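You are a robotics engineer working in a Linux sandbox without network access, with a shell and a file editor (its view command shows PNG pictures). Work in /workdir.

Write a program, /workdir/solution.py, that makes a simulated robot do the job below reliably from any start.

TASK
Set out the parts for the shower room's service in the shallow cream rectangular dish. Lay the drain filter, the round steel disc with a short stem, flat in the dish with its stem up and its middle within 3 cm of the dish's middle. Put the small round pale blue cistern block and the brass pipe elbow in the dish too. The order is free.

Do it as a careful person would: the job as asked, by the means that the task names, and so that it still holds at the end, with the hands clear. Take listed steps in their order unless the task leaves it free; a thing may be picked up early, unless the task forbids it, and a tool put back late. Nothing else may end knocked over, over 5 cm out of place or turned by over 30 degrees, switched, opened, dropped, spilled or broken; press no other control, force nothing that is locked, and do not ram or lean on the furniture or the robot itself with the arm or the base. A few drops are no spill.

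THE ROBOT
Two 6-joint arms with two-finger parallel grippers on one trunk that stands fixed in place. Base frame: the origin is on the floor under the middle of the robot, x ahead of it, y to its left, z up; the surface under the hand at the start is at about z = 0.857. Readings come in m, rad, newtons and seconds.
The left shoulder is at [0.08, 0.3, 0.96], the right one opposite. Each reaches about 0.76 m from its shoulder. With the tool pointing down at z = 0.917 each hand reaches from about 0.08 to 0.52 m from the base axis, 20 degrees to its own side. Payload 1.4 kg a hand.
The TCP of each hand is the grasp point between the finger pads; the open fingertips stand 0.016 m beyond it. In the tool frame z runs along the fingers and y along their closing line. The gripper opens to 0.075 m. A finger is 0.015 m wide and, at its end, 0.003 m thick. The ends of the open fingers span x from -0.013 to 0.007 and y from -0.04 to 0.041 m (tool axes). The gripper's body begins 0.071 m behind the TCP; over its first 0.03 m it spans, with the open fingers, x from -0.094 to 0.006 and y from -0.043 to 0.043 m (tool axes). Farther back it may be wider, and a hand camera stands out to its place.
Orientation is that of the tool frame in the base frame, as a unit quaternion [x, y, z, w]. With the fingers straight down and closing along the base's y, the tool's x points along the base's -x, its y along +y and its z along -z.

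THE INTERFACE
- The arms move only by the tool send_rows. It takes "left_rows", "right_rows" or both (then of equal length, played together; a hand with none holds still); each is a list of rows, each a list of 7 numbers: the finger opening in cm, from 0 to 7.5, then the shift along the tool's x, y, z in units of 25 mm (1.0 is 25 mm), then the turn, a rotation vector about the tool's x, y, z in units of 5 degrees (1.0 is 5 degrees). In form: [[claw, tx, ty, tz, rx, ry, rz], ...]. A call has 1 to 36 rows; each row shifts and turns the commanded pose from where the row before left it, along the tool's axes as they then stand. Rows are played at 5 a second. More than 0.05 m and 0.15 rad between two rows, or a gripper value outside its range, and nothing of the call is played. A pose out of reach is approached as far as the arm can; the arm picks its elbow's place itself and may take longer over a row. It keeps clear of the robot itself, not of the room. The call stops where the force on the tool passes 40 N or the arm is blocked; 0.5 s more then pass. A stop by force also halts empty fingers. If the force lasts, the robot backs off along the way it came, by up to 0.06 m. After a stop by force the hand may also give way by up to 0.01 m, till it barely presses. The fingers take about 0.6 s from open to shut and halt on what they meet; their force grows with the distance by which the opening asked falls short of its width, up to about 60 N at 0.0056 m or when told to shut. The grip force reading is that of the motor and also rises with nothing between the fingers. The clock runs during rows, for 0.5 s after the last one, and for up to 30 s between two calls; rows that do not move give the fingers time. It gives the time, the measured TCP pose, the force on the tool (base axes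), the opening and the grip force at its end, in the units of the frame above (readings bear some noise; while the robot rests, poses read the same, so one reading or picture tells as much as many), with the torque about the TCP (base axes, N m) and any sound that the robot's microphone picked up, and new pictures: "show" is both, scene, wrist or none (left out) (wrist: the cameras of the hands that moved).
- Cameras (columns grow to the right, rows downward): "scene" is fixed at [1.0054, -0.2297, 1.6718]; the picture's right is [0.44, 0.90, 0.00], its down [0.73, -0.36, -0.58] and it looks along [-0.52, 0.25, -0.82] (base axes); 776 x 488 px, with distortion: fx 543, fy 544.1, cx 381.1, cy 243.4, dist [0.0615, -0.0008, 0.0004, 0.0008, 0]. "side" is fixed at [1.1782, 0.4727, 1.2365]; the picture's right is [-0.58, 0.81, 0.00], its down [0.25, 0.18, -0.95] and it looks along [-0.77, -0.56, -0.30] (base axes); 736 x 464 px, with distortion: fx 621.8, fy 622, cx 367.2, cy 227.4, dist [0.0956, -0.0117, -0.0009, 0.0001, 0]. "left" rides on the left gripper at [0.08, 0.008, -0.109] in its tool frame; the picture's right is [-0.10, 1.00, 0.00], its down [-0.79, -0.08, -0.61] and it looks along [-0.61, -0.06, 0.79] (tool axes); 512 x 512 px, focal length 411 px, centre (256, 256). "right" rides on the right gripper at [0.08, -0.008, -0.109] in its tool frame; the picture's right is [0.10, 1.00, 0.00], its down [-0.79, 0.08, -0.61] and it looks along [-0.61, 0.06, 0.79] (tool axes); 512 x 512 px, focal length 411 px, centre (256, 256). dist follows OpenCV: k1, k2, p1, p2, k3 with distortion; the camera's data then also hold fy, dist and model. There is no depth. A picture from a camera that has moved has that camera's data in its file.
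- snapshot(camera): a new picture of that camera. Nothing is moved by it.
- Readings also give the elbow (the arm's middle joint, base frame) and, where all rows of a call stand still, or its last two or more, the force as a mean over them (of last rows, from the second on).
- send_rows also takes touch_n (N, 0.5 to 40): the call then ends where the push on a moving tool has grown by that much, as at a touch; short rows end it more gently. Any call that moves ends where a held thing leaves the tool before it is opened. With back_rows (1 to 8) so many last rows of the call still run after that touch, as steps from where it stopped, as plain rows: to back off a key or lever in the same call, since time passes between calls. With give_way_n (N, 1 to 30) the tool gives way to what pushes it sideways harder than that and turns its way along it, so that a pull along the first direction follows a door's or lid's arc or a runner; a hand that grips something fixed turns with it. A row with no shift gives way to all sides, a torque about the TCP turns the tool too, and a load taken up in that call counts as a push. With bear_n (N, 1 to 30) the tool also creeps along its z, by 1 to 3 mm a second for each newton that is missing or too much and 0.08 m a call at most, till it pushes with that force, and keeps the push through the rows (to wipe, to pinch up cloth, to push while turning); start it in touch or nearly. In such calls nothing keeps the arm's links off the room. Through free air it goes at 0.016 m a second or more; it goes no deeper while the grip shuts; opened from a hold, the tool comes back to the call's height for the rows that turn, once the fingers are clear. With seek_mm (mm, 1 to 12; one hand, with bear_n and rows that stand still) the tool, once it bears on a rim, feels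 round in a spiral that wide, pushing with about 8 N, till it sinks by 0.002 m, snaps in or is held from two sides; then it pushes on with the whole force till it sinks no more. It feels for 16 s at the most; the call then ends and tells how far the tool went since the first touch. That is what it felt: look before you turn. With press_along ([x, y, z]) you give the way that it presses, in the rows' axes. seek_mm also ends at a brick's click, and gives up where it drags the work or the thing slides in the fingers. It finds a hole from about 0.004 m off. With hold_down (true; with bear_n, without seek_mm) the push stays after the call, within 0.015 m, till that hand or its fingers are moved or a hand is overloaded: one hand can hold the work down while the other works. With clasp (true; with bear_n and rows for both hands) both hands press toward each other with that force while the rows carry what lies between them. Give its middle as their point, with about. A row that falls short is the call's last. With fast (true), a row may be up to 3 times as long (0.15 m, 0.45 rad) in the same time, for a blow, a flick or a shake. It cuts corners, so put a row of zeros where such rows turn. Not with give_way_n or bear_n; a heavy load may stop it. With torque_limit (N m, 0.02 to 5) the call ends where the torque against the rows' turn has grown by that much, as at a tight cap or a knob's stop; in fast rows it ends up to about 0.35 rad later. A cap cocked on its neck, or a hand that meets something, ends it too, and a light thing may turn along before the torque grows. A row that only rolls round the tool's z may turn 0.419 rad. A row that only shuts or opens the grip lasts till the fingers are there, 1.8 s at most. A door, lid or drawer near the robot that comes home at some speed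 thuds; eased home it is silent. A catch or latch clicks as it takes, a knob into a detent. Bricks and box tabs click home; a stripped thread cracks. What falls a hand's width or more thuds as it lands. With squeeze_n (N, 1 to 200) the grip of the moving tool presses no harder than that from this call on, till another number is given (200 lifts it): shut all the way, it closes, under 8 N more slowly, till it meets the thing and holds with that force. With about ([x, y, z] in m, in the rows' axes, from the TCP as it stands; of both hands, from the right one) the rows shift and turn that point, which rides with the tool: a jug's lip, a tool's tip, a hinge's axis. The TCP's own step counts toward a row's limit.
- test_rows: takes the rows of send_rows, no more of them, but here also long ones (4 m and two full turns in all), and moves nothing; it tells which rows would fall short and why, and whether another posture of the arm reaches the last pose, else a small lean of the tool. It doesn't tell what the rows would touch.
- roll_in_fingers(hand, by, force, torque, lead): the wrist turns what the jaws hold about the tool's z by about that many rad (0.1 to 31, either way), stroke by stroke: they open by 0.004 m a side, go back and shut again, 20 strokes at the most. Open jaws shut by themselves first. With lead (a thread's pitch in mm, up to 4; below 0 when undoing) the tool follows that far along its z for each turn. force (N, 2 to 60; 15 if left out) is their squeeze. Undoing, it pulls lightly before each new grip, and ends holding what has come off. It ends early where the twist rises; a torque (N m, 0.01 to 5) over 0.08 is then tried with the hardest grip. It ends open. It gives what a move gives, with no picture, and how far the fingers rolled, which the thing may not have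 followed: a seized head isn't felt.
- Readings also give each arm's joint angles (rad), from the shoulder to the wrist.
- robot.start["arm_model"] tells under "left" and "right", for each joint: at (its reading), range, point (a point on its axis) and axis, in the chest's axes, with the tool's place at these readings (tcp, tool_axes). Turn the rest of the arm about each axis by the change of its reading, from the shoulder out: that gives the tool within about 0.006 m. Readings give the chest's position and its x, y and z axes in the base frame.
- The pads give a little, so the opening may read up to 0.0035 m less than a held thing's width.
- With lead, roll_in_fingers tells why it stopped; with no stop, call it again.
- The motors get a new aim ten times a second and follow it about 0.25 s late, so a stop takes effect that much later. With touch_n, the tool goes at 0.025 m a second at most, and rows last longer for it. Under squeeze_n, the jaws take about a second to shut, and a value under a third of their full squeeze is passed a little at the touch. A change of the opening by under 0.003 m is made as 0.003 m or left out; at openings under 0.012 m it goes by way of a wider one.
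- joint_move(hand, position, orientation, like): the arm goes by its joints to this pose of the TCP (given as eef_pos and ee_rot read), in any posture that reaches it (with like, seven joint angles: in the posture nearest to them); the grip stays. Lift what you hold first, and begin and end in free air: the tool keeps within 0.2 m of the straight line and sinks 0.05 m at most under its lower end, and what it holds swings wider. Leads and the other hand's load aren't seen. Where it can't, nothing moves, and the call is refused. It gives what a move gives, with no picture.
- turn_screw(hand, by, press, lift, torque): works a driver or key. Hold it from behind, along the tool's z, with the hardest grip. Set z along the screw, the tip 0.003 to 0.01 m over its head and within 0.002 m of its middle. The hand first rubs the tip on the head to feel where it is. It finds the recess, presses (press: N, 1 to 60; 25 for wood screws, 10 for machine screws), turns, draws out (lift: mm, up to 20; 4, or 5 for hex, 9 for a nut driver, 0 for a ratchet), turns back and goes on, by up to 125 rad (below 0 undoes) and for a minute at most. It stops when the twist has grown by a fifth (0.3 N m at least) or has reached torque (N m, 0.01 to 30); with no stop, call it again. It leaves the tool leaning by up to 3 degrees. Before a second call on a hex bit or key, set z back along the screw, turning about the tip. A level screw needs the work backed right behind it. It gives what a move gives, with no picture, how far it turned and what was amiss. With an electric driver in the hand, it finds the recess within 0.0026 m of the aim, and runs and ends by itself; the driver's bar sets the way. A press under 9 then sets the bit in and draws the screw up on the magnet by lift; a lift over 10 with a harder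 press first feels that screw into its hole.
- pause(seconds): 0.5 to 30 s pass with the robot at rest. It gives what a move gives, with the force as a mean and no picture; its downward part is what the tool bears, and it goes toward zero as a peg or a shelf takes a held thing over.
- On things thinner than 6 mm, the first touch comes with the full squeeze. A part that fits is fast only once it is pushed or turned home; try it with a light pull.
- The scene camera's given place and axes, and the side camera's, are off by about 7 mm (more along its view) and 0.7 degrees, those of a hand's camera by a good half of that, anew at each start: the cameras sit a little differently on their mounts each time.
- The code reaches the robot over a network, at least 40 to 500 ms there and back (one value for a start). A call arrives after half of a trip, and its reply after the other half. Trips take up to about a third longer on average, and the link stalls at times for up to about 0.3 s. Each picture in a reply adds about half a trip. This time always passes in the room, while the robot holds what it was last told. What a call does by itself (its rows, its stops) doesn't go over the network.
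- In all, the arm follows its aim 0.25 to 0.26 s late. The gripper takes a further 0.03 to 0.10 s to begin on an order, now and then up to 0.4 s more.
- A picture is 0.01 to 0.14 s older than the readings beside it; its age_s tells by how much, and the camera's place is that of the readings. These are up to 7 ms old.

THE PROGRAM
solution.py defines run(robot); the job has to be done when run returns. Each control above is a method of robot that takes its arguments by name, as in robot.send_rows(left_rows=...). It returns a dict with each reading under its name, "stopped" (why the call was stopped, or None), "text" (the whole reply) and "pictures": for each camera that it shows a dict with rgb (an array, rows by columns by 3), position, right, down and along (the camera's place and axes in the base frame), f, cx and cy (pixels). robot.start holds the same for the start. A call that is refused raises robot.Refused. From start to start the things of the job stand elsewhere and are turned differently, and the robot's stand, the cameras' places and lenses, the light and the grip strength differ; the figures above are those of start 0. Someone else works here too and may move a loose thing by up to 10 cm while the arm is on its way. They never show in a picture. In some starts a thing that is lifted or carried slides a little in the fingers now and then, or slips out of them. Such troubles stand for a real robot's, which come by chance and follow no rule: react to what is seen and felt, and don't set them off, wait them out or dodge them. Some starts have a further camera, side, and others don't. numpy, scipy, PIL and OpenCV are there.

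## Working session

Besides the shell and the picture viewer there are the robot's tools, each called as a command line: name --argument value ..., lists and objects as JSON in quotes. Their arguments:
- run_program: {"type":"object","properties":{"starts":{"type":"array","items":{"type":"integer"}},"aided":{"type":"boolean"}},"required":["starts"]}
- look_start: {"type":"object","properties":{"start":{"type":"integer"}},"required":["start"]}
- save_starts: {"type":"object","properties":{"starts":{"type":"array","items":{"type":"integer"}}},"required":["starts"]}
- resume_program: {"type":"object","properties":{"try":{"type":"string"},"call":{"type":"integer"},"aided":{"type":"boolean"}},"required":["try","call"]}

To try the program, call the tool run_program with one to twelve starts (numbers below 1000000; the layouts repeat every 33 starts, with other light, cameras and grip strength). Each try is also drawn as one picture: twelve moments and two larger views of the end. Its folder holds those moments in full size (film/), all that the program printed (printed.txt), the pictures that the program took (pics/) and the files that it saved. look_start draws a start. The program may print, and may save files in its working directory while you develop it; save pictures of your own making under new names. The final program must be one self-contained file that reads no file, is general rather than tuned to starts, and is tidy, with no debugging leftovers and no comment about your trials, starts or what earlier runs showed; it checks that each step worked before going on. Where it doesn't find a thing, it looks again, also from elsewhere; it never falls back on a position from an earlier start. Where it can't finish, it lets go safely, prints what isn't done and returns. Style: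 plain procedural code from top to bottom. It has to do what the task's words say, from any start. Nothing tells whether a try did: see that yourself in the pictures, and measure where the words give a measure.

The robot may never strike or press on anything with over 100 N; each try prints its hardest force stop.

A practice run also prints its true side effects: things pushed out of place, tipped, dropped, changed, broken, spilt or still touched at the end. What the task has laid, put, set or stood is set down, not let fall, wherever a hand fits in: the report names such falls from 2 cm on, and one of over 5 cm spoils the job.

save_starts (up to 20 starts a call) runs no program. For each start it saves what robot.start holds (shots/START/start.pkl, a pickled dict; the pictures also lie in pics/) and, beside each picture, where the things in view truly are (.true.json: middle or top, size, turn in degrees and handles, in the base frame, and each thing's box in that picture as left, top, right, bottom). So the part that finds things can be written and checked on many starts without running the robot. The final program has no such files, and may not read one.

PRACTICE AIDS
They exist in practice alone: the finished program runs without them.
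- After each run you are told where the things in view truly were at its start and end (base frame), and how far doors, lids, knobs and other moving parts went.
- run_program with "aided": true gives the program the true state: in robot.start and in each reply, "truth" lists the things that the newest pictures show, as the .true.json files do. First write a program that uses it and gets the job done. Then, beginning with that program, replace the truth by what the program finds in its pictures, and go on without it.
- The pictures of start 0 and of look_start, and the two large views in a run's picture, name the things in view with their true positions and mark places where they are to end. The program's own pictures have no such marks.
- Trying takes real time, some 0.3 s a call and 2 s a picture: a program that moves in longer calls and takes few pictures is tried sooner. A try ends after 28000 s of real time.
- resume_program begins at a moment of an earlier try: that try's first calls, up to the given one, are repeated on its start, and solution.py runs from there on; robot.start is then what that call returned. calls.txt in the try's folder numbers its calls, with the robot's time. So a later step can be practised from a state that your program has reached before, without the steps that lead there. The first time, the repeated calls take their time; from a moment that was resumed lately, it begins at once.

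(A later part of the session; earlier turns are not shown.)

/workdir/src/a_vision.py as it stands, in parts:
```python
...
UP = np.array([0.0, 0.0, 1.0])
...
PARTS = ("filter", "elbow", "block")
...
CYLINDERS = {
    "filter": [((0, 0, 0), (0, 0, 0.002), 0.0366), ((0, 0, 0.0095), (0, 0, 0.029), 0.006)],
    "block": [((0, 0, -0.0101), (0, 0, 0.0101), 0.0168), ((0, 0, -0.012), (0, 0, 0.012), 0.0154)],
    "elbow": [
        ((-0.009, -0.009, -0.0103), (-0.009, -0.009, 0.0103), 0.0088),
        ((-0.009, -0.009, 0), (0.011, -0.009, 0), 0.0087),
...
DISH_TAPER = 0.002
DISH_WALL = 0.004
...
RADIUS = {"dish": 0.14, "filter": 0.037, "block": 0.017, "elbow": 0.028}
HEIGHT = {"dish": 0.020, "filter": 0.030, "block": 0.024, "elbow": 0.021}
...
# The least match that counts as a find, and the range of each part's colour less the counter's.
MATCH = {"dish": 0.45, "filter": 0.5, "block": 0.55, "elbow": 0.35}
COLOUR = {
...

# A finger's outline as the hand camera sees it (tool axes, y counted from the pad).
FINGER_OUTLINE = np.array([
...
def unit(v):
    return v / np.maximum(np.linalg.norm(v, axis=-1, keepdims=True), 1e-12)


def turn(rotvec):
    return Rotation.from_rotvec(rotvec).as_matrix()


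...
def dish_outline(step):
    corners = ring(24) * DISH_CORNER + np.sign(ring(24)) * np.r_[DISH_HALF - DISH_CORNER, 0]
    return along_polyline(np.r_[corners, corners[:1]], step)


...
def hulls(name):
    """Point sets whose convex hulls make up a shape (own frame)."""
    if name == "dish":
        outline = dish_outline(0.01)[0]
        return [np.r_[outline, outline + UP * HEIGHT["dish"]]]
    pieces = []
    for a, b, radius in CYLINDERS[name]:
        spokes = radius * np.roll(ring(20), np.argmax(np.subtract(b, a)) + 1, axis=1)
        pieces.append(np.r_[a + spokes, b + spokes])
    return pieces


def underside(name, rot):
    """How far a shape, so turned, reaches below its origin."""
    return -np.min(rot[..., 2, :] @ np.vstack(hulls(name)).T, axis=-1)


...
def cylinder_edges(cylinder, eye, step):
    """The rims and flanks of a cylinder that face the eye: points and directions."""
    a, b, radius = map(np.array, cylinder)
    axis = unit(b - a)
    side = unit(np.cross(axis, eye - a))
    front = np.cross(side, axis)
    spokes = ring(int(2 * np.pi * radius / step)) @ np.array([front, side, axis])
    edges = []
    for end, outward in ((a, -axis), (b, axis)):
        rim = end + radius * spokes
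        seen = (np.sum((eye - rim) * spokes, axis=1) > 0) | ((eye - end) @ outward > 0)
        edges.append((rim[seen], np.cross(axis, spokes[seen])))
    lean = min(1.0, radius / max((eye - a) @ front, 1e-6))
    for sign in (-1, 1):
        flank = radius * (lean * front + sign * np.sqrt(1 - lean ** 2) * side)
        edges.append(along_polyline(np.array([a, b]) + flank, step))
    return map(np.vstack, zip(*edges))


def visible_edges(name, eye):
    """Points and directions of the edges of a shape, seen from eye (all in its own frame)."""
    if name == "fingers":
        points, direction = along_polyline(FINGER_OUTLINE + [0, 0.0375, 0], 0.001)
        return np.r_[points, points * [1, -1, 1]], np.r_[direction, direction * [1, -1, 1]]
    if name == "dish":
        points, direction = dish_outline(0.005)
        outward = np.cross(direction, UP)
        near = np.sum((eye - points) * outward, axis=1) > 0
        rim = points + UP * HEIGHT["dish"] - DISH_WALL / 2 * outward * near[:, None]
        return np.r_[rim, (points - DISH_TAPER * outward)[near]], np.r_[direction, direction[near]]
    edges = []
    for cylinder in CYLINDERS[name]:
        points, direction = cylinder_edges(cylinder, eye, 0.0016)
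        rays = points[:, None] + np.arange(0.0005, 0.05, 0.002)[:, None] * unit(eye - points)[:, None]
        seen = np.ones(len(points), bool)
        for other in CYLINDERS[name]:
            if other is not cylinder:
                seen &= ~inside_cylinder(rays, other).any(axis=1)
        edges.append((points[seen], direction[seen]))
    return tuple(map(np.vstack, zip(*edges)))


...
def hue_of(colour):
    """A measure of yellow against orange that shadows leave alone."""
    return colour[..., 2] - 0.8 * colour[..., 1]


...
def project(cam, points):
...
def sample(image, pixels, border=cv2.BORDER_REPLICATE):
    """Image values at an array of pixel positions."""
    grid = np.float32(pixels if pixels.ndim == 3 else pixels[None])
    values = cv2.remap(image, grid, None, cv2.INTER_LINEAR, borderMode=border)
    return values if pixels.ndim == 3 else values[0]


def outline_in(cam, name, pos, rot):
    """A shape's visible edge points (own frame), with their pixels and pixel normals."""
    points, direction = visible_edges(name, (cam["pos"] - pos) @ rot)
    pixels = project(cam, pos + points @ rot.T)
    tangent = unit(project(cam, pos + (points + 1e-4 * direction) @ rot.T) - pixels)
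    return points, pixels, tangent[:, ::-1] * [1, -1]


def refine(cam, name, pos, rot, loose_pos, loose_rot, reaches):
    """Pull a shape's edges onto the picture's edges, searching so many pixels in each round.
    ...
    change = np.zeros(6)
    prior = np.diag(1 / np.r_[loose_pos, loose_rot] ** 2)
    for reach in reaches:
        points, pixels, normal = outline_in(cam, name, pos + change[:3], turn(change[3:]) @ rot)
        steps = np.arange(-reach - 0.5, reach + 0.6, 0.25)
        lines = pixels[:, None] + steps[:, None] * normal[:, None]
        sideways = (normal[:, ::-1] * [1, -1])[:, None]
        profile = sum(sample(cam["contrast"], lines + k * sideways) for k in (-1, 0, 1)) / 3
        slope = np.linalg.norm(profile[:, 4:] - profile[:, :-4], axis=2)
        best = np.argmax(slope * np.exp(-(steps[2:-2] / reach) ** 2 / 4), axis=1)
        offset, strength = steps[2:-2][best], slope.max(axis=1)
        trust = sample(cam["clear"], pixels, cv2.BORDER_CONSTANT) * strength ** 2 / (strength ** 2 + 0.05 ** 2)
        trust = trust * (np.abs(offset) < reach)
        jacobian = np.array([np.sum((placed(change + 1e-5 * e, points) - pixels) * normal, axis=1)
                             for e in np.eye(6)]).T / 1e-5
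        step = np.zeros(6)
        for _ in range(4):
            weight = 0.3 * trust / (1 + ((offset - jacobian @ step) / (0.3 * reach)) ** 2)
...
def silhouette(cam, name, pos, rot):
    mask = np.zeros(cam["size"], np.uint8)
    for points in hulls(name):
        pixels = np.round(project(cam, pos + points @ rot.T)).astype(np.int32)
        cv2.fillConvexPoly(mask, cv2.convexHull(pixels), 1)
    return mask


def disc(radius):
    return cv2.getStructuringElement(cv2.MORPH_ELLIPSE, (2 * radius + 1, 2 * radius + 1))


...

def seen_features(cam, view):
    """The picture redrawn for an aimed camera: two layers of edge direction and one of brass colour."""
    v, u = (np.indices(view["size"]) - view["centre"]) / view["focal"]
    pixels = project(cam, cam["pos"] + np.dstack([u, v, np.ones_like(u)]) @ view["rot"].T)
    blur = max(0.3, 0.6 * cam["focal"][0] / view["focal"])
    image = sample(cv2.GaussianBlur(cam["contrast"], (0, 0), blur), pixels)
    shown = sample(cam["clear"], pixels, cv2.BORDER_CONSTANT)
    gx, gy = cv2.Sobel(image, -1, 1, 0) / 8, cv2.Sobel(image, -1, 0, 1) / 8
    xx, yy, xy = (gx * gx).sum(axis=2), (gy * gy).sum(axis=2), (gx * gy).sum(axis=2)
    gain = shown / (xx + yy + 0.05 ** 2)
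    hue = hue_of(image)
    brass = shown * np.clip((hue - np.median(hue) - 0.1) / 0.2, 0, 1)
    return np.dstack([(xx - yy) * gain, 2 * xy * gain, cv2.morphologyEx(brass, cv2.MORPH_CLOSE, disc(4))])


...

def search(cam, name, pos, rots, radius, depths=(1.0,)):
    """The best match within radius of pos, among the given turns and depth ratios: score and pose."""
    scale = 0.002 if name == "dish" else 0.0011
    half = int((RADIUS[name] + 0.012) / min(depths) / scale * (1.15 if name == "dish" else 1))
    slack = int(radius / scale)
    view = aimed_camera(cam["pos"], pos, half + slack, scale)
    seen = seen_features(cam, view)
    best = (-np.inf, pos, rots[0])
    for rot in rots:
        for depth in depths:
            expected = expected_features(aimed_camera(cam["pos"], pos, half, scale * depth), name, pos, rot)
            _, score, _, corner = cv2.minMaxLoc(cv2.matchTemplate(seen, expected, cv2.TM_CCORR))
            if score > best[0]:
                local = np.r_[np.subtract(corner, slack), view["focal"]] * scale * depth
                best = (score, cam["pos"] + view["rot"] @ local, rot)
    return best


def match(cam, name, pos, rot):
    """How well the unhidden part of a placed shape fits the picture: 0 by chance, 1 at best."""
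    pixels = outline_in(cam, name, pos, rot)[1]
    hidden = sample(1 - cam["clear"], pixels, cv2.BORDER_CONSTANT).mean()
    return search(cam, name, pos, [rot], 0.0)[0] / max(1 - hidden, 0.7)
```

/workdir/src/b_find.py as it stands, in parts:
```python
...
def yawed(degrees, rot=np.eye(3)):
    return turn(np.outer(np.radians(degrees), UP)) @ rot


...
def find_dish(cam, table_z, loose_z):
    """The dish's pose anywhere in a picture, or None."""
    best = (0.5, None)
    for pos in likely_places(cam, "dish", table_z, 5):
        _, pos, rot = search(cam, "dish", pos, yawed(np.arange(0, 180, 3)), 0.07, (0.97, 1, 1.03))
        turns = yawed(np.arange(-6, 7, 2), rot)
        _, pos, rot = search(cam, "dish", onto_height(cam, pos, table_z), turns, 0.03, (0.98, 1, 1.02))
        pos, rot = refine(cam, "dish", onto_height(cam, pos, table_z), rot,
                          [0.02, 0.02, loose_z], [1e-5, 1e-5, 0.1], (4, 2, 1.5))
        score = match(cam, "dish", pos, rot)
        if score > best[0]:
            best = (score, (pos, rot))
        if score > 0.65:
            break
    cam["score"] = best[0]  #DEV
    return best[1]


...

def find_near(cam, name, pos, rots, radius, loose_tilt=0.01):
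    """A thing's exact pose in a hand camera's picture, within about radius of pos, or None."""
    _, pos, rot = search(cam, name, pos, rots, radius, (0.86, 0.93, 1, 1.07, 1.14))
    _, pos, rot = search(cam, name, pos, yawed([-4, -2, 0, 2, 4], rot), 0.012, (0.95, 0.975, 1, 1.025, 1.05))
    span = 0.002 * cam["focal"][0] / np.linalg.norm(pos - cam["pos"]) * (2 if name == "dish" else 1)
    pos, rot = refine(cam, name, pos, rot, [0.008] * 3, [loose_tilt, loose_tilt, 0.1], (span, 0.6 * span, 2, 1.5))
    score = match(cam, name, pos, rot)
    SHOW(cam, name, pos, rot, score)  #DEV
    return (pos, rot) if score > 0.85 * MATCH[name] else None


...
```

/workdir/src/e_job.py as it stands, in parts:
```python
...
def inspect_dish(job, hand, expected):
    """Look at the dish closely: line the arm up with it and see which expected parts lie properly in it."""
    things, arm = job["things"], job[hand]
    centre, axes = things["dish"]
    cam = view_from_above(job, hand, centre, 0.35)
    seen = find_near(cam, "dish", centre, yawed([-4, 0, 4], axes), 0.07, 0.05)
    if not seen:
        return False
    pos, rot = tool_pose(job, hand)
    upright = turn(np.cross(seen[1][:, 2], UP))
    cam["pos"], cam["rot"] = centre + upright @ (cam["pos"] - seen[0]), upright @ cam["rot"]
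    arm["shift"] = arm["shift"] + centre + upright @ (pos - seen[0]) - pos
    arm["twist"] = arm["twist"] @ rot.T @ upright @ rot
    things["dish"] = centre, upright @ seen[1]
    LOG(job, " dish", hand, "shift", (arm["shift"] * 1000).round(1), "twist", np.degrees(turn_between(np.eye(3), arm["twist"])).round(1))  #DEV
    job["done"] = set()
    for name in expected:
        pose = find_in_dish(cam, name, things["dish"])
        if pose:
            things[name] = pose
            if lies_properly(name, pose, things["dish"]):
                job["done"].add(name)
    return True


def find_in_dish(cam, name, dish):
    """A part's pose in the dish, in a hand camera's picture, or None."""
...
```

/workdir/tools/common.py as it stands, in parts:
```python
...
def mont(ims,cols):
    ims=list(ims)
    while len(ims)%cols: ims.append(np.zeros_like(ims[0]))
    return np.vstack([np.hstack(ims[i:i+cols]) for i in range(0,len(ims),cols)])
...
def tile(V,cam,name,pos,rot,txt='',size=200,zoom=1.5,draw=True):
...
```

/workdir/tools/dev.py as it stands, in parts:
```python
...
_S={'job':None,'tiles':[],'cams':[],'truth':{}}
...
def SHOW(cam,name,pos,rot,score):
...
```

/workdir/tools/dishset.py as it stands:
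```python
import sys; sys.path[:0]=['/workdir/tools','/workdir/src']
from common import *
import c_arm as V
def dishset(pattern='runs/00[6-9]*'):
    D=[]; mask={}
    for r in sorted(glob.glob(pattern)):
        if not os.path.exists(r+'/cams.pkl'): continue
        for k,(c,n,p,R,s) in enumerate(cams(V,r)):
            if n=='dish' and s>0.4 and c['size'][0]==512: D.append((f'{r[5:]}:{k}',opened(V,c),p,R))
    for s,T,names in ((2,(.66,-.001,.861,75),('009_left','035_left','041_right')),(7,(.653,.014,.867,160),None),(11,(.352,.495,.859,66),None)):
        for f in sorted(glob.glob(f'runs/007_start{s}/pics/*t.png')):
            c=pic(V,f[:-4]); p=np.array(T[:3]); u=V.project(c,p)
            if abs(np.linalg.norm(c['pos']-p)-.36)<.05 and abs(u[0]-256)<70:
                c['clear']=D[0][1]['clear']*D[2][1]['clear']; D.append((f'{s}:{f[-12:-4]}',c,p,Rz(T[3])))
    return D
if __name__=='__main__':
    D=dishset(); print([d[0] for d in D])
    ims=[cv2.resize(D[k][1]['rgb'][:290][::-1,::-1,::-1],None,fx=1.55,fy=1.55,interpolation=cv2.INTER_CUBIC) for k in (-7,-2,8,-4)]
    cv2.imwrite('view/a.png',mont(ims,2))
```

View /workdir/view/a.png

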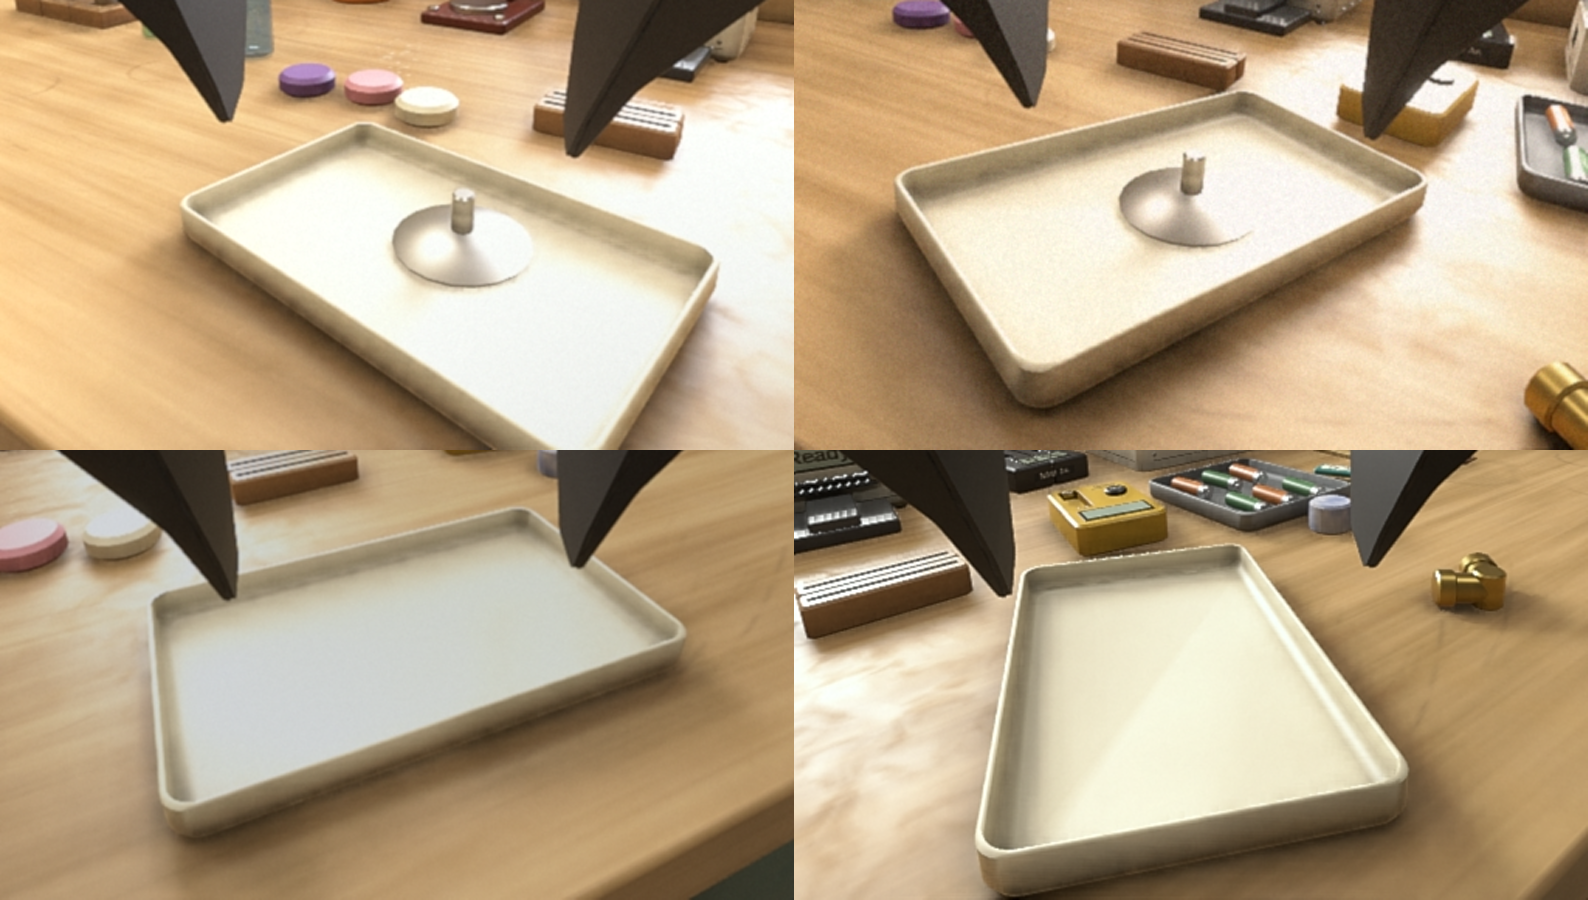

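```bash
cd /workdir; export OMP_NUM_THREADS=1 OPENBLAS_NUM_THREADS=1; python3 - <<'E'
s=open('src/a_vision.py').read()
a=s.index('    if name == "dish":\n        points, direction = dish_outline(0.005)'); b=s.index('    edges = []\n    for cylinder in CYLINDERS[name]')
s=s[:a]+'''    if name in ("dish", "rim"):
        points, direction = dish_outline(0.005)
        outward = np.cross(direction, UP)
        near = np.sum((eye - points) * outward, axis=1) > 0
        top = points + UP * HEIGHT["dish"]
        if name == "rim":
            return top - np.where(near, 0.0005, DISH_WALL)[:, None] * outward, np.where(near, 1, -1)[:, None] * direction
        top -= DISH_WALL / 2 * outward * near[:, None]
        return np.r_[top, (points - DISH_TAPER * outward)[near]], np.r_[direction, direction[near]]
'''+s[b:]
s=s.replace('''    """Points and directions of the edges of a shape, seen from eye (all in its own frame)."""''','''    """Points and directions of the edges of a shape, seen from eye (all in its own frame).

    "rim" is the edge between the dish's bright top, on its left, and the darker wall that faces the eye."""''')
s=s.replace('''        slope = np.linalg.norm(profile[:, 4:] - profile[:, :-4], axis=2)
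''','''        slope = profile[:, 4:] - profile[:, :-4]
        slope = 2 * np.maximum(slope[..., 0], 0) if name == "rim" else np.linalg.norm(slope, axis=2)
''')
a=s.index('def seen_features'); b=s.index('def search(')
s=s[:a]+'''def seen_features(cam, view, name):
    """The picture redrawn for an aimed camera: two layers of edge direction and, for the elbow, one of brass."""
    v, u = (np.indices(view["size"]) - view["centre"]) / view["focal"]
    pixels = project(cam, cam["pos"] + np.dstack([u, v, np.ones_like(u)]) @ view["rot"].T)
    blur = max(0.3, 0.6 * cam["focal"][0] / view["focal"])
    image = sample(cv2.GaussianBlur(cam["contrast"], (0, 0), blur), pixels)
    shown = sample(cam["clear"], pixels, cv2.BORDER_CONSTANT)
    gx, gy = cv2.Sobel(image, -1, 1, 0) / 8, cv2.Sobel(image, -1, 0, 1) / 8
    if name == "rim":
        gain = shown / np.sqrt(gx[..., 0] ** 2 + gy[..., 0] ** 2 + 0.05 ** 2)
        return np.dstack([gx[..., 0] * gain, gy[..., 0] * gain])
    xx, yy, xy = (gx * gx).sum(axis=2), (gy * gy).sum(axis=2), (gx * gy).sum(axis=2)
    gain = shown / (xx + yy + 0.05 ** 2)
    layers = [(xx - yy) * gain, 2 * xy * gain]
    if name == "elbow":
        brass = shown * np.clip((hue_of(image) - np.median(hue_of(image)) - 0.1) / 0.2, 0, 1)
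        layers.append(cv2.morphologyEx(brass, cv2.MORPH_CLOSE, disc(4)))
    return np.dstack(layers)


def expected_features(view, name, pos, rot):
    """Weights on the layers of seen_features that sum to 1 for a perfect picture of the shape."""
    _, pixels, normal = outline_in(view, name, pos, rot)
    column, row = np.clip(np.round(pixels).astype(int), 0, 2 * view["centre"]).T
    x, y = normal.T
    weights = np.zeros((*view["size"], 2), np.float32)
    np.add.at(weights, (row, column), (normal if name == "rim" else np.c_[x * x - y * y, 2 * x * y]) / len(x))
    if name != "elbow":
        return weights
    inside = silhouette(view, name, pos, rot)
    around = cv2.dilate(inside, disc(6)) - inside
    return np.float32(np.dstack([weights, inside / inside.sum() - around / around.sum()]) / 2)


'''+s[b:]
s=s.replace('''    scale = 0.002 if name == "dish" else 0.0011
    half = int((RADIUS[name] + 0.012) / min(depths) / scale * (1.15 if name == "dish" else 1))
''','''    scale, size = (0.0011, RADIUS[name] + 0.012) if name in PARTS else (0.002, 0.175)
    half = int(size / min(depths) / scale)
''').replace('seen = seen_features(cam, view)','seen = seen_features(cam, view, name)')
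open('src/a_vision.py','w').write(s)
s=open('src/b_find.py').read()
s=s.replace(''' * (2 if name == "dish" else 1)''','')
s=s.replace('''def find_near(''','''def find_rim(cam, pos, rot):
    """The dish's exact pose in a hand camera's picture, near the given one, or None."""
    _, pos, rot = search(cam, "rim", pos, yawed([-6, -3, 0, 3, 6], rot), 0.07, np.arange(0.86, 1.15, 0.035))
    pos, rot = refine(cam, "rim", pos, rot, [0.03] * 3, [0.05, 0.05, 0.1], (14, 14, 10, 7, 5, 3, 2, 2))
    score = match(cam, "rim", pos, rot)
    SHOW(cam, "dish", pos, rot, score)  #DEV
    return (pos, rot) if score > MATCH["rim"] else None


def find_near(''')
open('src/b_find.py','w').write(s)
s=open('src/a_vision.py').read()
s=s.replace('MATCH = {"dish": 0.45,','MATCH = {"dish": 0.5, "rim": 0.45,')
open('src/a_vision.py','w').write(s)
s=open('src/e_job.py').read()
s=s.replace('''find_near(cam, "dish", centre, yawed([-4, 0, 4], axes), 0.07, 0.05)''','find_rim(cam, centre, axes)')
open('src/e_job.py','w').write(s)
E
sed -i 's/best = (0.5, None)/best = (MATCH["dish"], None)/' src/b_find.py
cat > /tmp/t.py <<'E'
import sys,time; sys.path[:0]=['/workdir/tools','/workdir/src']
from dishset import *
import dev, e_job as J
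np.set_printoptions(suppress=True,linewidth=200,precision=1)
D=dishset(); ims=[]; rng=np.random.default_rng(0)
for tag,c,p,R in D[0:3]+D[8:12]+D[18:21]+D[23:26]+D[29:]:
    Q=[]
    for k in range(5):
        V.find_rim(c,p+rng.normal(0,.015,3),V.turn(rng.normal(0,.03,3))@R); q=dev._S['last']; Q.append(np.r_[(q[0]-p)*1000,np.degrees(q[1][:2,2]),q[2]*100])
    Q=np.array(Q); q0=q; up=V.turn(np.cross(q[1][:,2],V.UP)); c2=dict(c,pos=q[0]+up@(c['pos']-q[0]),rot=up@c['rot']); d=(q[0],up@q[1]); ex=''
    for n in V.PARTS:
        f=J.find_in_dish(c2,n,d)
        if f: ex+=f" {n[0]} h{(f[0][2]-V.underside(n,f[1])-d[0][2]-.0045)*1000:.1f} t{np.degrees(np.arccos(f[1][2,2])):.1f}"
    print(tag,np.median(Q,0),np.ptp(Q,axis=0),ex); ims.append(tile(V,c,'dish',*q0[:2],size=260,zoom=1.15)[::-1,::-1][40:220])
cv2.imwrite('view/a.png',mont(ims,6))
E
python3 /tmp/t.py
```

```text
006_start3:3 [-2.4  3.2  3.2  1.   0.7 78.2] [0.3 0.1 0.3 0.1 0.1 0.7] 
006_start3:7 [-4.8  3.7  5.7  1.   0.4 79.6] [0.4 0.1 0.4 0.1 0.1 0.9]  f h-3.4 t1.0
006_start3:11 [-9.7 -5.9  3.4 -5.8 -2.5 63.5] [7.3 1.7 0.5 4.5 1.1 9.7]  f h-1.6 t0.6
007_start0:3 [-14.7  11.3  24.2  -4.1   2.   84. ] [45.5  0.2 60.1  6.4  2.  51.2] 
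007_start0:7 [-10.4   0.2  17.6  -4.3   1.5  85.1] [ 6.9  9.2  4.5  1.3  0.5 18. ]  f h-1.5 t0.4 b h-11.3 t90.0
007_start0:12 [-2.6 -1.4  2.9 -0.1 -0.4 74. ] [13.4  0.1  4.5  2.5  1.7 18.3]  f h-0.8 t0.4 b h-34.4 t90.0
007_start0:15 [-15.   -4.7   7.6  -1.9   2.4  70.1] [11.1  3.8  3.5  3.3  2.2 12.1]  f h-6.8 t3.1
007_start1:3 [-2.9  5.3  5.5  1.   1.4 78.2] [24.1  8.  15.9  0.4  6.4 12.7] 
007_start1:7 [ 1.7  0.   0.9  0.7  0.3 77. ] [10.7  0.9  3.4  1.5  1.3 17.3]  f h-2.0 t0.8
007_start1:11 [-13.   -7.4   7.8   0.2   0.8  60.3] [10.7  2.8  3.2  1.5  1.   9.5]  f h-5.0 t1.4
007_start1:26 [-12.3  -7.    7.4  -0.6   0.9  64.9] [10.9  3.2  3.6  1.3  1.4 13.8]  f h-5.4 t1.1 e h-1.5 t0.3 b h-8.1 t0.1
007_start4:3 [-12.5   2.5   7.6  -0.7   1.2  36.2] [ 7.4  3.7  1.6  1.4  1.  20.7] 
007_start4:7 [-6.9  0.6  3.8  0.9  0.3 41.2] [ 6.8  2.3 11.6  3.8  8.5 13.9]  f h-35.4 t1.5
007_start4:33 [-3.9 -0.5  7.6  1.8  2.7 40. ] [ 8.8  5.1  8.4  1.7  5.9 22.3]  f h-1.4 t0.8 e h2.6 t0.0 b h-5.6 t0.0
2:009_left [-12.7  -0.6  -5.    0.2  -1.8  64. ] [46.9 11.4 30.5  5.4  3.  19.6] 
2:035_left [ -0.7  -2.  -14.9  -1.5  -0.4  68.1] [22.6  5.5 10.9  5.8  4.4 22.9]  f h3.7 t2.8
2:41_right [-4.5 -2.4  2.3 -0.8  2.6 72.3] [9.8 2.  3.8 1.7 2.2 6.4]  f h-7.5 t1.9 b h-36.1 t90.0
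7:009_left [-23.1   0.7  18.4   0.3   1.5  50.7] [39.2  8.3 20.7  3.8  2.5 16. ]  e h23.5 t0.1
7:017_left [-21.7   3.5  10.7  -1.8   1.5  20. ] [32.5  9.  14.1  0.3  1.3 42.6]  e h30.6 t0.0 b h5.6 t0.0
7:023_left [-5.5 -0.4  0.  -2.1  2.9 36.7] [32.6  8.8 14.3  1.9  2.5 46. ]  e h37.6 t0.0
7:044_left [10.4 -0.7 -2.4 -2.1  2.9 57.6] [28.8 10.1 42.1  9.4 12.9 16.6]  f h8.7 t2.5 e h37.9 t0.1
7:50_right [-6.1  2.6 10.6 -0.4 -1.3 75.2] [ 7.4  0.8  2.5  0.3  0.7 10.9]  f h0.1 t1.1 e h16.6 t0.0
11:009_left [ -9.6 -10.3  -1.9   0.4   2.6  80.2] [0.3 0.1 0.4 0.2 0.1 0.5] 
```

View /workdir/view/a.png

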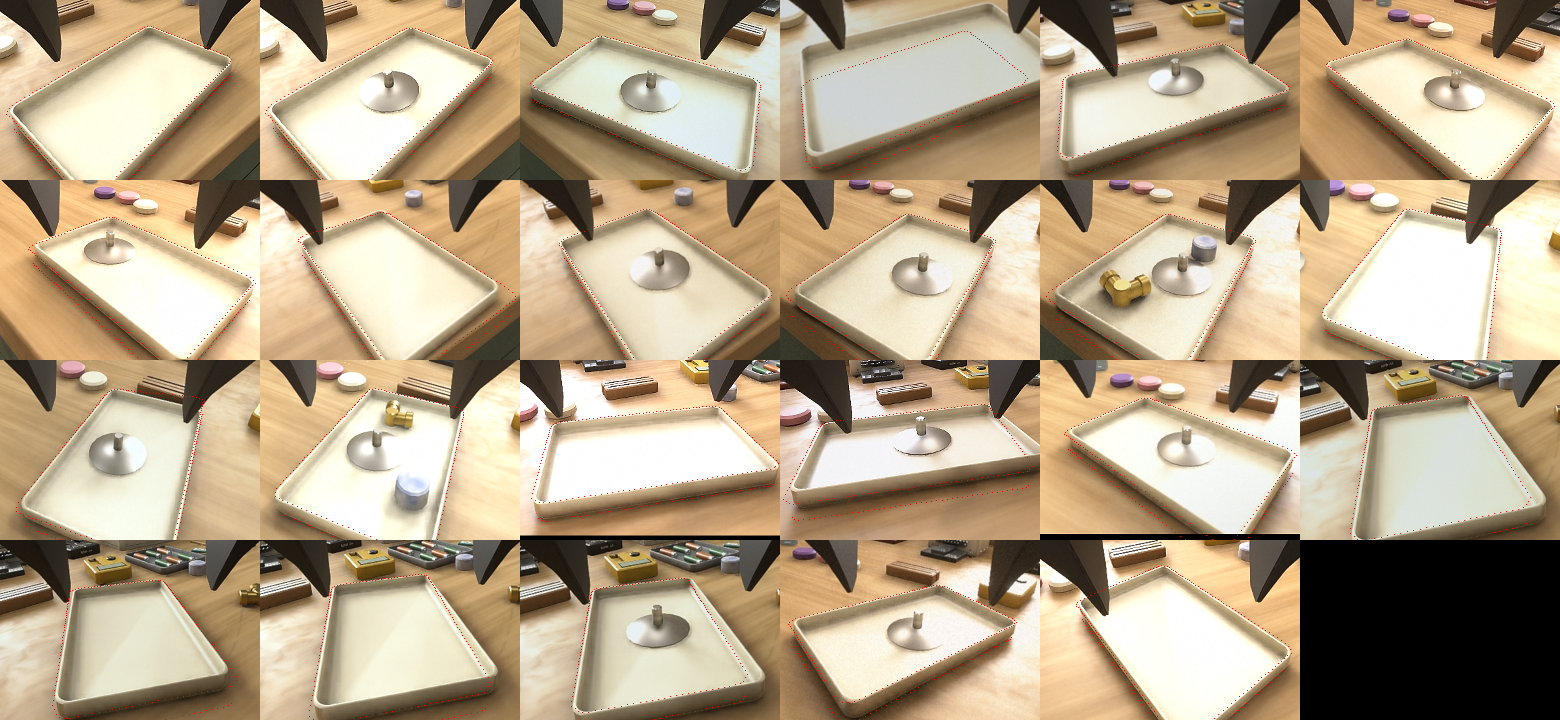

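```bash
cd /workdir; export OMP_NUM_THREADS=1 OPENBLAS_NUM_THREADS=1; cat > /tmp/t2.py <<'E'
import sys,time; sys.path[:0]=['/workdir/tools','/workdir/src']
from dishset import *
D=dishset(); ims=[]
for k in (2,8,18,24,30,32,33,37):
    c=D[k][1]['contrast'][:280][::-1,::-1]
    for ch,(lo,hi) in enumerate(((4.3,5.65),(-0.2,0.9))):
        ims.append(cv2.resize(np.uint8(np.clip((c[...,ch]-lo)/(hi-lo),0,1)*255),None,fx=.75,fy=.75,interpolation=cv2.INTER_AREA))
cv2.imwrite('view/a.png',mont(ims,4))
E
python3 /tmp/t2.py
```

```text
(no output)
```

View /workdir/view/a.png

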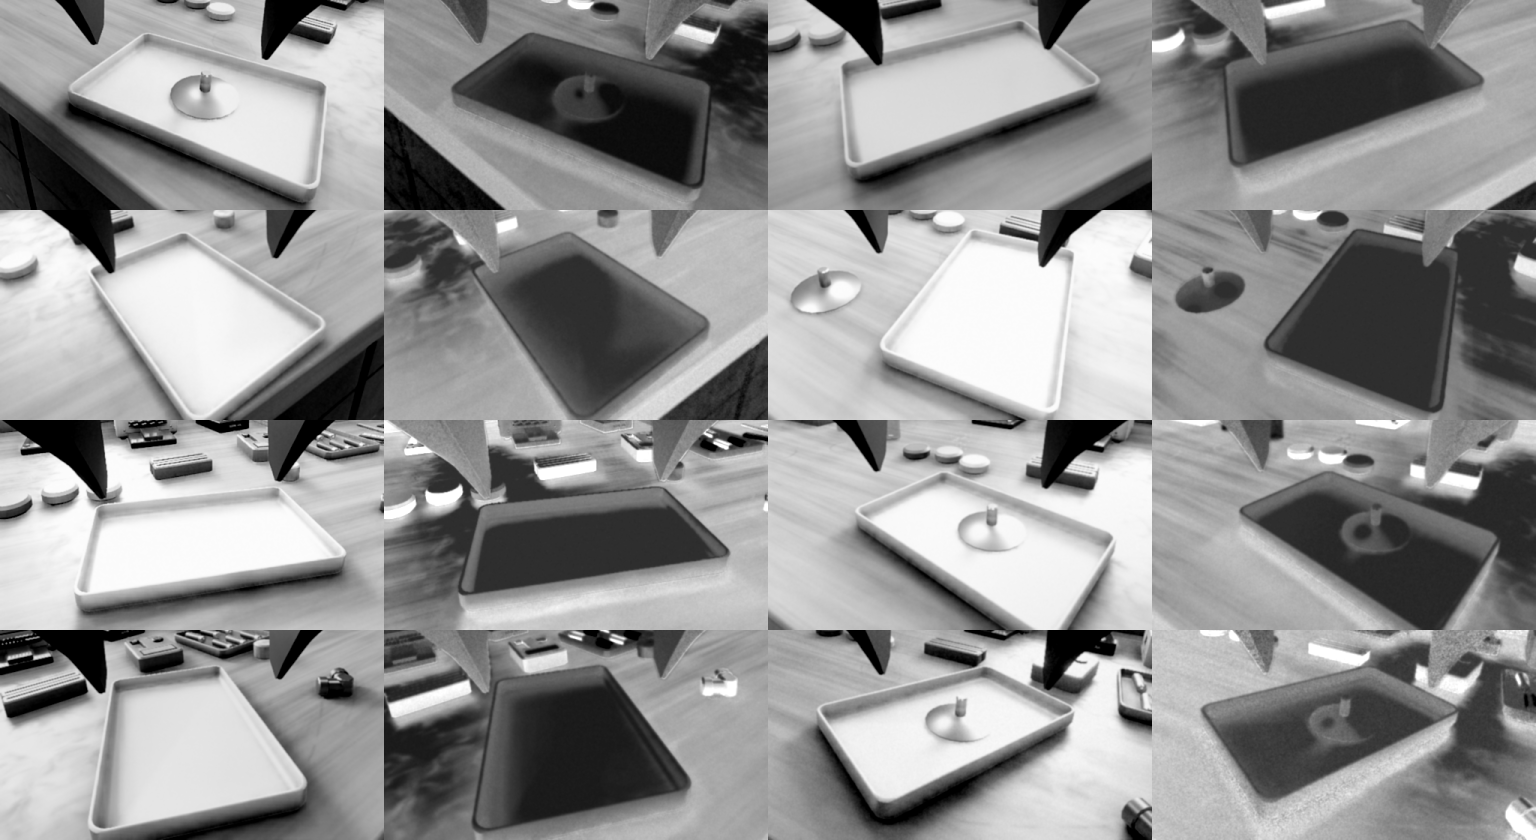

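```bash
cd /workdir; export OMP_NUM_THREADS=1 OPENBLAS_NUM_THREADS=1; python3 - <<'E'
s=open('src/a_vision.py').read()
s=s.replace('''            return top - np.where(near, 0.0005, DISH_WALL)[:, None] * outward, np.where(near, 1, -1)[:, None] * direction
''','''            if INNER: return np.r_[top - INS * outward, (top - DISH_WALL * outward - 0.001 * UP)[~near]], np.r_[direction, -direction[~near]]
            return top - INS * outward, direction
''')
s=s.replace("2 * np.maximum(slope[..., 0], 0)","np.maximum(slope @ PALE, 0)")
s=s.replace('''        gain = shown / np.sqrt(gx[..., 0] ** 2 + gy[..., 0] ** 2 + 0.05 ** 2)
        return np.dstack([gx[..., 0] * gain, gy[..., 0] * gain])
''','''        slope = np.dstack([gx @ PALE, gy @ PALE])
        return slope * (shown / np.sqrt(np.sum(slope ** 2, axis=2) + 0.1 ** 2))[..., None]
''')
s=s.replace("# A finger's outline","PALE = np.float32([0.3, -1, 0])\nINNER=0\nINS=0.0005\n\n# A finger's outline")
open('src/a_vision.py','w').write(s)
E
cat > /tmp/t.py <<'E'
import sys,time; sys.path[:0]=['/workdir/tools','/workdir/src']
from dishset import *
import dev, e_job as J, a_vision as A
np.set_printoptions(suppress=True,linewidth=200,precision=1)
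D=dishset()
for inner,w in eval(sys.argv[1]):
  A.INNER=inner; A.PALE[0]=w; ims=[]; rng=np.random.default_rng(0); S=[];H={n:[] for n in V.PARTS};SC=[]
  for tag,c,p,R in D[0:3]+D[7:12]+D[18:21]+D[23:26]+D[29:]:
    Q=[]
    for k in range(5):
        V.find_rim(c,p+rng.normal(0,.015,3),V.turn(rng.normal(0,.03,3))@R); q=dev._S['last']; Q.append(np.r_[(q[0]-p)*1000,np.degrees(q[1][:2,2]),q[2]*100])
    Q=np.array(Q); q0=q; up=V.turn(np.cross(q[1][:,2],V.UP)); c2=dict(c,pos=q[0]+up@(c['pos']-q[0]),rot=up@c['rot']); d=(q[0],up@q[1]); ex=''
    for n in V.PARTS if tag[-2:] in('35','26','33') else ['filter']:
        f=J.find_in_dish(c2,n,d)
        if f: H[n].append(((f[0][2]-V.underside(n,f[1])-d[0][2]-.0045)*1000,np.degrees(np.arccos(f[1][2,2]))))
    S.append(np.ptp(Q,axis=0)[:3].max()); SC.append(Q[:,-1].min()); ims.append(tile(V,c,'dish',*q0[:2],size=260,zoom=1.15)[::-1,::-1][40:220])
  print(inner,w,'spread',np.array(S).round().astype(int),'\n  score',np.array(SC).astype(int)); [print('  ',n,np.array(H[n]).T[0],np.array(H[n]).T[1].max().round(1)) for n in H]
cv2.imwrite('view/a.png',mont(ims,6))
E
python3 /tmp/t.py "[(0,0),(0,.3)]" & python3 /tmp/t.py "[(1,0),(1,.4)]"; wait
```

```text
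0 0 spread [ 0  0 80 10 41 11  0 56  8 14 22  4  0  0  1 45 78 38 65 11 11 11 34 51] 
  score [71 72 33 56 43 53 68 57 63 53 46 50 66 72 74 39 36 50 47 59 61 59 50 65]
   filter [-0.3  3.9  3.5 -1.6 -1.2 -2.2 -5.  -6.1 -6.4 -1.5 -1.4 32.7 33.1 -5.3 37.5] 6.3
   elbow [ 7.5  0.5 -1.2] 0.2
   block [ 3.6 -8.6 -3.5] 0.3
0 0.3 spread [ 0 35 10 13 25 13  0 59 20 37 22  5 13  0  0 92 34 48 24 16 26 15 31 40] 
  score [72 56 47 44 55 51 70 60 57 55 44 50 65 76 78 48 42 50 61 62 58 52 60 66]
   filter [-3.  -0.7 -6.3 -1.5 -1.3 -2.8 -1.8 -5.9 -2.8 -1.1  0.9 26.8 31.7 27.1 -5.8 31.9] 4.3
   elbow [ 0.  -0.4 -1.1] 0.3
   block [ 2.2 -5.7 -3.3] 0.1
1 0 spread [ 0  0  9 40 51 65  0 24  8  8 12  1  0  0  1 29 42 67 28 10 47 11 51  0] 
  score [44 46 23 34 26 23 42 43 38 36 35 35 45 39 42 31 23 23 17 30 17 30 20 59]
   filter [-0.9 -0.8 -1.6 -1.7 14.7 -4.1 -2.2 -6.  -1.5 -1.8  4.9  0.4 -2.5 -0.2] 5.3
   elbow [ 1.   0.6 -1.1] 0.3
   block [-3.1 -8.4 -3.9] 0.2
1 0.4 spread [ 0  3 10 10  8 72  0  0  7 13 11  1  0  0  7 30 55 71 19 10 47 13 69  0] 
  score [53 54 30 31 34 31 51 56 50 39 46 44 52 53 43 34 27 29 33 32 21 37 29 68]
   filter [-2.9 -1.  -8.  -1.7 -1.8 -3.1 -2.2 -2.3 -6.1 -1.5 -1.7 20.4  0.2 -2.3 -0.6] 5.0
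   elbow [-8.8  0.1 -0.8] 0.3
   block [-9.3 -8.5 -4.1] 0.1
```

```bash
cd /workdir; export OMP_NUM_THREADS=1 OPENBLAS_NUM_THREADS=1; python3 - <<'E'
s=open('src/a_vision.py').read()
s=s.replace('''    scale, size = (0.0011, RADIUS[name] + 0.012) if name in PARTS else (0.002, 0.175)
''','''    scale, size = (0.0011, RADIUS[name] + 0.012) if name in PARTS else (0.002, 0.175)
    scale *= coarse
''').replace("radius, depths=(1.0,)):","radius, depths=(1.0,), coarse=1):")
open('src/a_vision.py','w').write(s)
s=open('src/b_find.py').read()
s=s.replace('''yawed([-6, -3, 0, 3, 6], rot), 0.07, np.arange(0.86, 1.15, 0.035))''','''yawed([-6, -3, 0, 3, 6], rot), 0.07, np.arange(0.86, 1.15, 0.035), 4)''').replace("(14, 14, 10, 7, 5, 3, 2, 2)","(24, 18, 14, 10, 7, 5, 3, 2, 2)")
open('src/b_find.py','w').write(s)
E
python3 /tmp/t.py "[(0,0),(0,.3)]" & python3 /tmp/t.py "[(1,0),(1,.4)]"; wait
```

```text
0 0 spread [ 0  0 15  0  0  0  0 38  9  8  2  1  0  0  1 61  1  1  9  0  0 11 38  0] 
  score [71 72 43 59 54 56 68 60 63 60 58 55 66 72 74 40 53 49 55 74 74 59 54 69]
   filter [-0.3 -0.9 -1.5 -1.2 -2.2 -1.9 -6.  -6.4 -1.4 -1.4  6.2  0.4 -2.4 -0.7] 2.6
   elbow [ 1.1  0.5 -1.1] 0.2
   block [-2.1 -8.7 -3.6] 0.2
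0 0.3 spread [ 0  0 14  8  0  0  0 37  0  1  1  1  0  0  0 23  8  0 13  0  0 13 30  0] 
  score [72 69 48 47 56 57 70 60 71 68 61 58 69 76 78 47 46 50 62 77 79 58 63 70]
   filter [-2.9 -0.6 -1.5 -1.3 -2.2 -1.7 -5.9 -6.2 -1.1  1.1  6.6  0.3 27.1 -2.1 -0.4] 5.0
   elbow [ 1.5 -0.1 -1. ] 0.3
   block [-1.9 -8.5 -3.4] 0.2
1 0 spread [ 0 27 77 11 45 13 40 57 37 61 50 91  0  0  1  0 17 39 66 39 11 48 52 98] 
  score [44 22 27 19 26 20 26 29 21 18 20 22 46 39 42 42 33 25 18 23 31 18 26 25]
   filter [-0.9 -0.7 -5.9 -1.7 36.7 -3.1 -1.9 44.4 -5.8 -1.5 -1.7  5.1 34.9  5.6 26.9 42.3  4.2] 6.1
   elbow [ 5.7  0.7 -1.2] 0.3
   block [-6.6 -8.3 -3.8] 0.1
1 0.4 spread [  0  31  51  83  19  14  28  42   0  29  55  94  62   0   1   0 101  34  44  45  27   0  31  87] 
  score [53 24 24 10 41 22 29 31 56 26 25 25 25 52 53 46 18 29 21 21 20 50 33 26]
   filter [-2.8 -0.9 -2.9 -1.8 25.1 -3.1 -2.2 -5.6 -6.  -1.5  0.5  5.1  0.1 27.1 -2.2  5.7] 5.9
   elbow [ 5.4  1.  -0.8] 0.3
   block [ 2.9 -8.5 -3.9] 0.1
```

```bash
cd /workdir; export OMP_NUM_THREADS=1 OPENBLAS_NUM_THREADS=1; python3 - <<'E'
s=open('src/a_vision.py').read()
a=s.index('    if name in ("dish", "rim"):'); b=s.index('    edges = []\n    for cylinder in CYLINDERS[name]')
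s=s[:a]+'''    if name == "dish":
        points, direction = dish_outline(0.005)
        outward = np.cross(direction, UP)
        near = np.sum((eye - points) * outward, axis=1) > 0
        rim = points + UP * HEIGHT["dish"] - DISH_WALL / 2 * outward * near[:, None]
        return np.r_[rim, (points - DISH_TAPER * outward)[near]], np.r_[direction, direction[near]]
'''+s[b:]
s=s.replace('''(all in its own frame).

    "rim" is the edge between the dish's bright top, on its left, and the darker wall that faces the eye."""''','''(all in its own frame)."""''')
s=s.replace('''        slope = profile[:, 4:] - profile[:, :-4]
        slope = np.maximum(slope @ PALE, 0) if name == "rim" else np.linalg.norm(slope, axis=2)
''','''        slope = np.linalg.norm(profile[:, 4:] - profile[:, :-4], axis=2)
''')
a=s.index('    if name == "rim":\n        slope'); b=s.index('    xx, yy, xy =')
s=s[:a]+s[b:]
s=s.replace('(normal if name == "rim" else np.c_[x * x - y * y, 2 * x * y])','np.c_[x * x - y * y, 2 * x * y]')
s=s.replace("    scale *= coarse\n","").replace(", coarse=1):","):").replace("INNER=0\nINS=0.0005\n","")
open('src/a_vision.py','w').write(s)
s=open('src/b_find.py').read()
a=s.index('def find_rim'); b=s.index('def find_near')
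s=s[:a]+'''EPS=0.2
INNER=0
def find_rim(cam, pos, rot):
    """The dish's exact pose near the given one in a hand camera's picture, or None.

    Its top is paler than both the counter and its own outer walls. Trial poses are drawn again and again round
    those whose outline best follows that step, while the picture is made ever sharper."""
    outline, direction = dish_outline(0.008)
    inner = outline - np.cross(direction, UP) * 0.0045 + UP * 0.018
    far = np.sum(((cam["pos"] - pos) @ rot - outline) * np.cross(direction, UP), axis=1) < -0.05
    outline = outline + UP * HEIGHT["dish"]
    loose = np.array([0.025, 0.025, 0.02, 0.04, 0.04, 0.06])
    change, spread, dice = np.zeros(6), np.diag(loose ** 2), np.random.default_rng(0)
    for blur in np.geomspace(8, 0.7, 24):
        pale = cv2.GaussianBlur(cam["contrast"] @ PALE, (0, 0), blur)
        step = np.dstack([cv2.Sobel(pale, -1, 1, 0), cv2.Sobel(pale, -1, 0, 1)]) * float(0.3 * np.hypot(blur, 1.2))
        step *= (cam["clear"] / np.sqrt(np.sum(step ** 2, axis=2) + EPS ** 2))[..., None]
        trials = dice.multivariate_normal(change, spread, 1200)
        turns = turn(trials[:, 3:]) @ rot
        pixels = project(cam, pos + trials[:, None, :3] + outline @ turns.transpose(0, 2, 1))
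        inward = unit(np.roll(pixels, -1, axis=1) - np.roll(pixels, 1, axis=1))[..., ::-1] * [1, -1]
        scores = np.sum(sample(step, pixels, cv2.BORDER_CONSTANT) * inward, axis=2)
        if INNER: scores = np.maximum(scores, 0)
        if INNER > 1:
            pixels = project(cam, pos + trials[:, None, :3] + inner @ turns.transpose(0, 2, 1))
            scores = np.maximum(scores, -np.sum(sample(step, pixels, cv2.BORDER_CONSTANT) * inward, axis=2) * far)
        scores = scores.mean(axis=1)
        best = trials[np.argsort(scores - 0.002 * np.sum((trials / loose) ** 2, axis=1))[-120:]]
        change, spread = best.mean(axis=0), 1.4 * np.cov(best.T)
    pos, rot = pos + change[:3], turn(change[3:]) @ rot
    SHOW(cam, "dish", pos, rot, scores.max())  #DEV
    return (pos, rot) if scores.max() > MATCH["rim"] else None


'''+s[b:]
open('src/b_find.py','w').write(s)
E
sed -i 's/a_vision as A/b_find as A/; s/for inner,w in/for inner,w,A.EPS in/; s/range(5)/range(3)/' /tmp/t.py; time (python3 /tmp/t.py "[(0,.3,.2),(1,.3,.2)]" & python3 /tmp/t.py "[(2,.1,.2),(2,.4,.25)]"; wait)
```

```text
0 0.3 spread [36  2  1 69  5  1  0  1  6 19 17  9  1  2 12 17 18  0  0  1  1  0  2  3] 
  score [53 57 52 48 48 45 54 68 54 52 55 49 55 78 67 60 56 62 59 57 58 58 63 69]
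   filter [30.4 15.2 23.7 27.2 25.4 26.5  1.3  4.2  0.1  1.1 20.2 35.2 13.3 41.9] 6.1
   elbow [58.7  7.  -0.6] 0.2
   block [-54.8  12.7  -2.9] 89.9
1 0.3 spread [36  3  1  1  4  3  1  1  5 17 17 16  2  2  0 14 18  0  0  1  1  1  2  5] 
  score [53 57 52 49 48 44 57 68 54 54 55 54 56 78 81 61 56 62 59 58 58 57 63 70]
   filter [29.5 15.1 14.3 24.3 31.  25.8 26.7  6.7  4.8 -0.3  1.2 20.2 35.6 14.  42.2] 6.5
   elbow [12.1  3.3 -0.5] 0.2
   block [24.  11.4 -2.9] 0.1
2 0.1 spread [ 1  1  1 11  6  0  0  1 31  0 10 11  6  2  0 19  0 42  0  0  0  0  1  3] 
  score [77 78 67 64 41 42 81 65 50 70 52 49 52 74 77 61 70 54 53 63 62 63 59 67]
   filter [ 0.1  3.8  3.5 10.9 -1.6 28.7 -2.1  4.9  6.2 -0.5  1.  -1.8 -1.4  8.2] 6.2
   elbow [11.5  3.2 -0.6] 0.2
   block [ 3.5 12.7 -4.4] 0.2
2 0.4 spread [ 4  2 11 38  7  0  1  1  1 22  1  2  2  1  0 19 18  0  0  1  1  1 11  2] 
  score [51 55 51 46 46 42 56 64 52 52 58 59 53 76 78 59 54 59 57 56 57 57 62 65]
   filter [29.4 15.7 23.6 31.  29.6 27.1 25.5 24.  -0.   1.2  5.7 35.6 14.  34.1] 6.6
   elbow [45.1 24.8 -0.6] 0.2
   block [24.5 -2.9] 0.2
real	1m49.015s
user	2m57.327s
sys	0m10.143s
```

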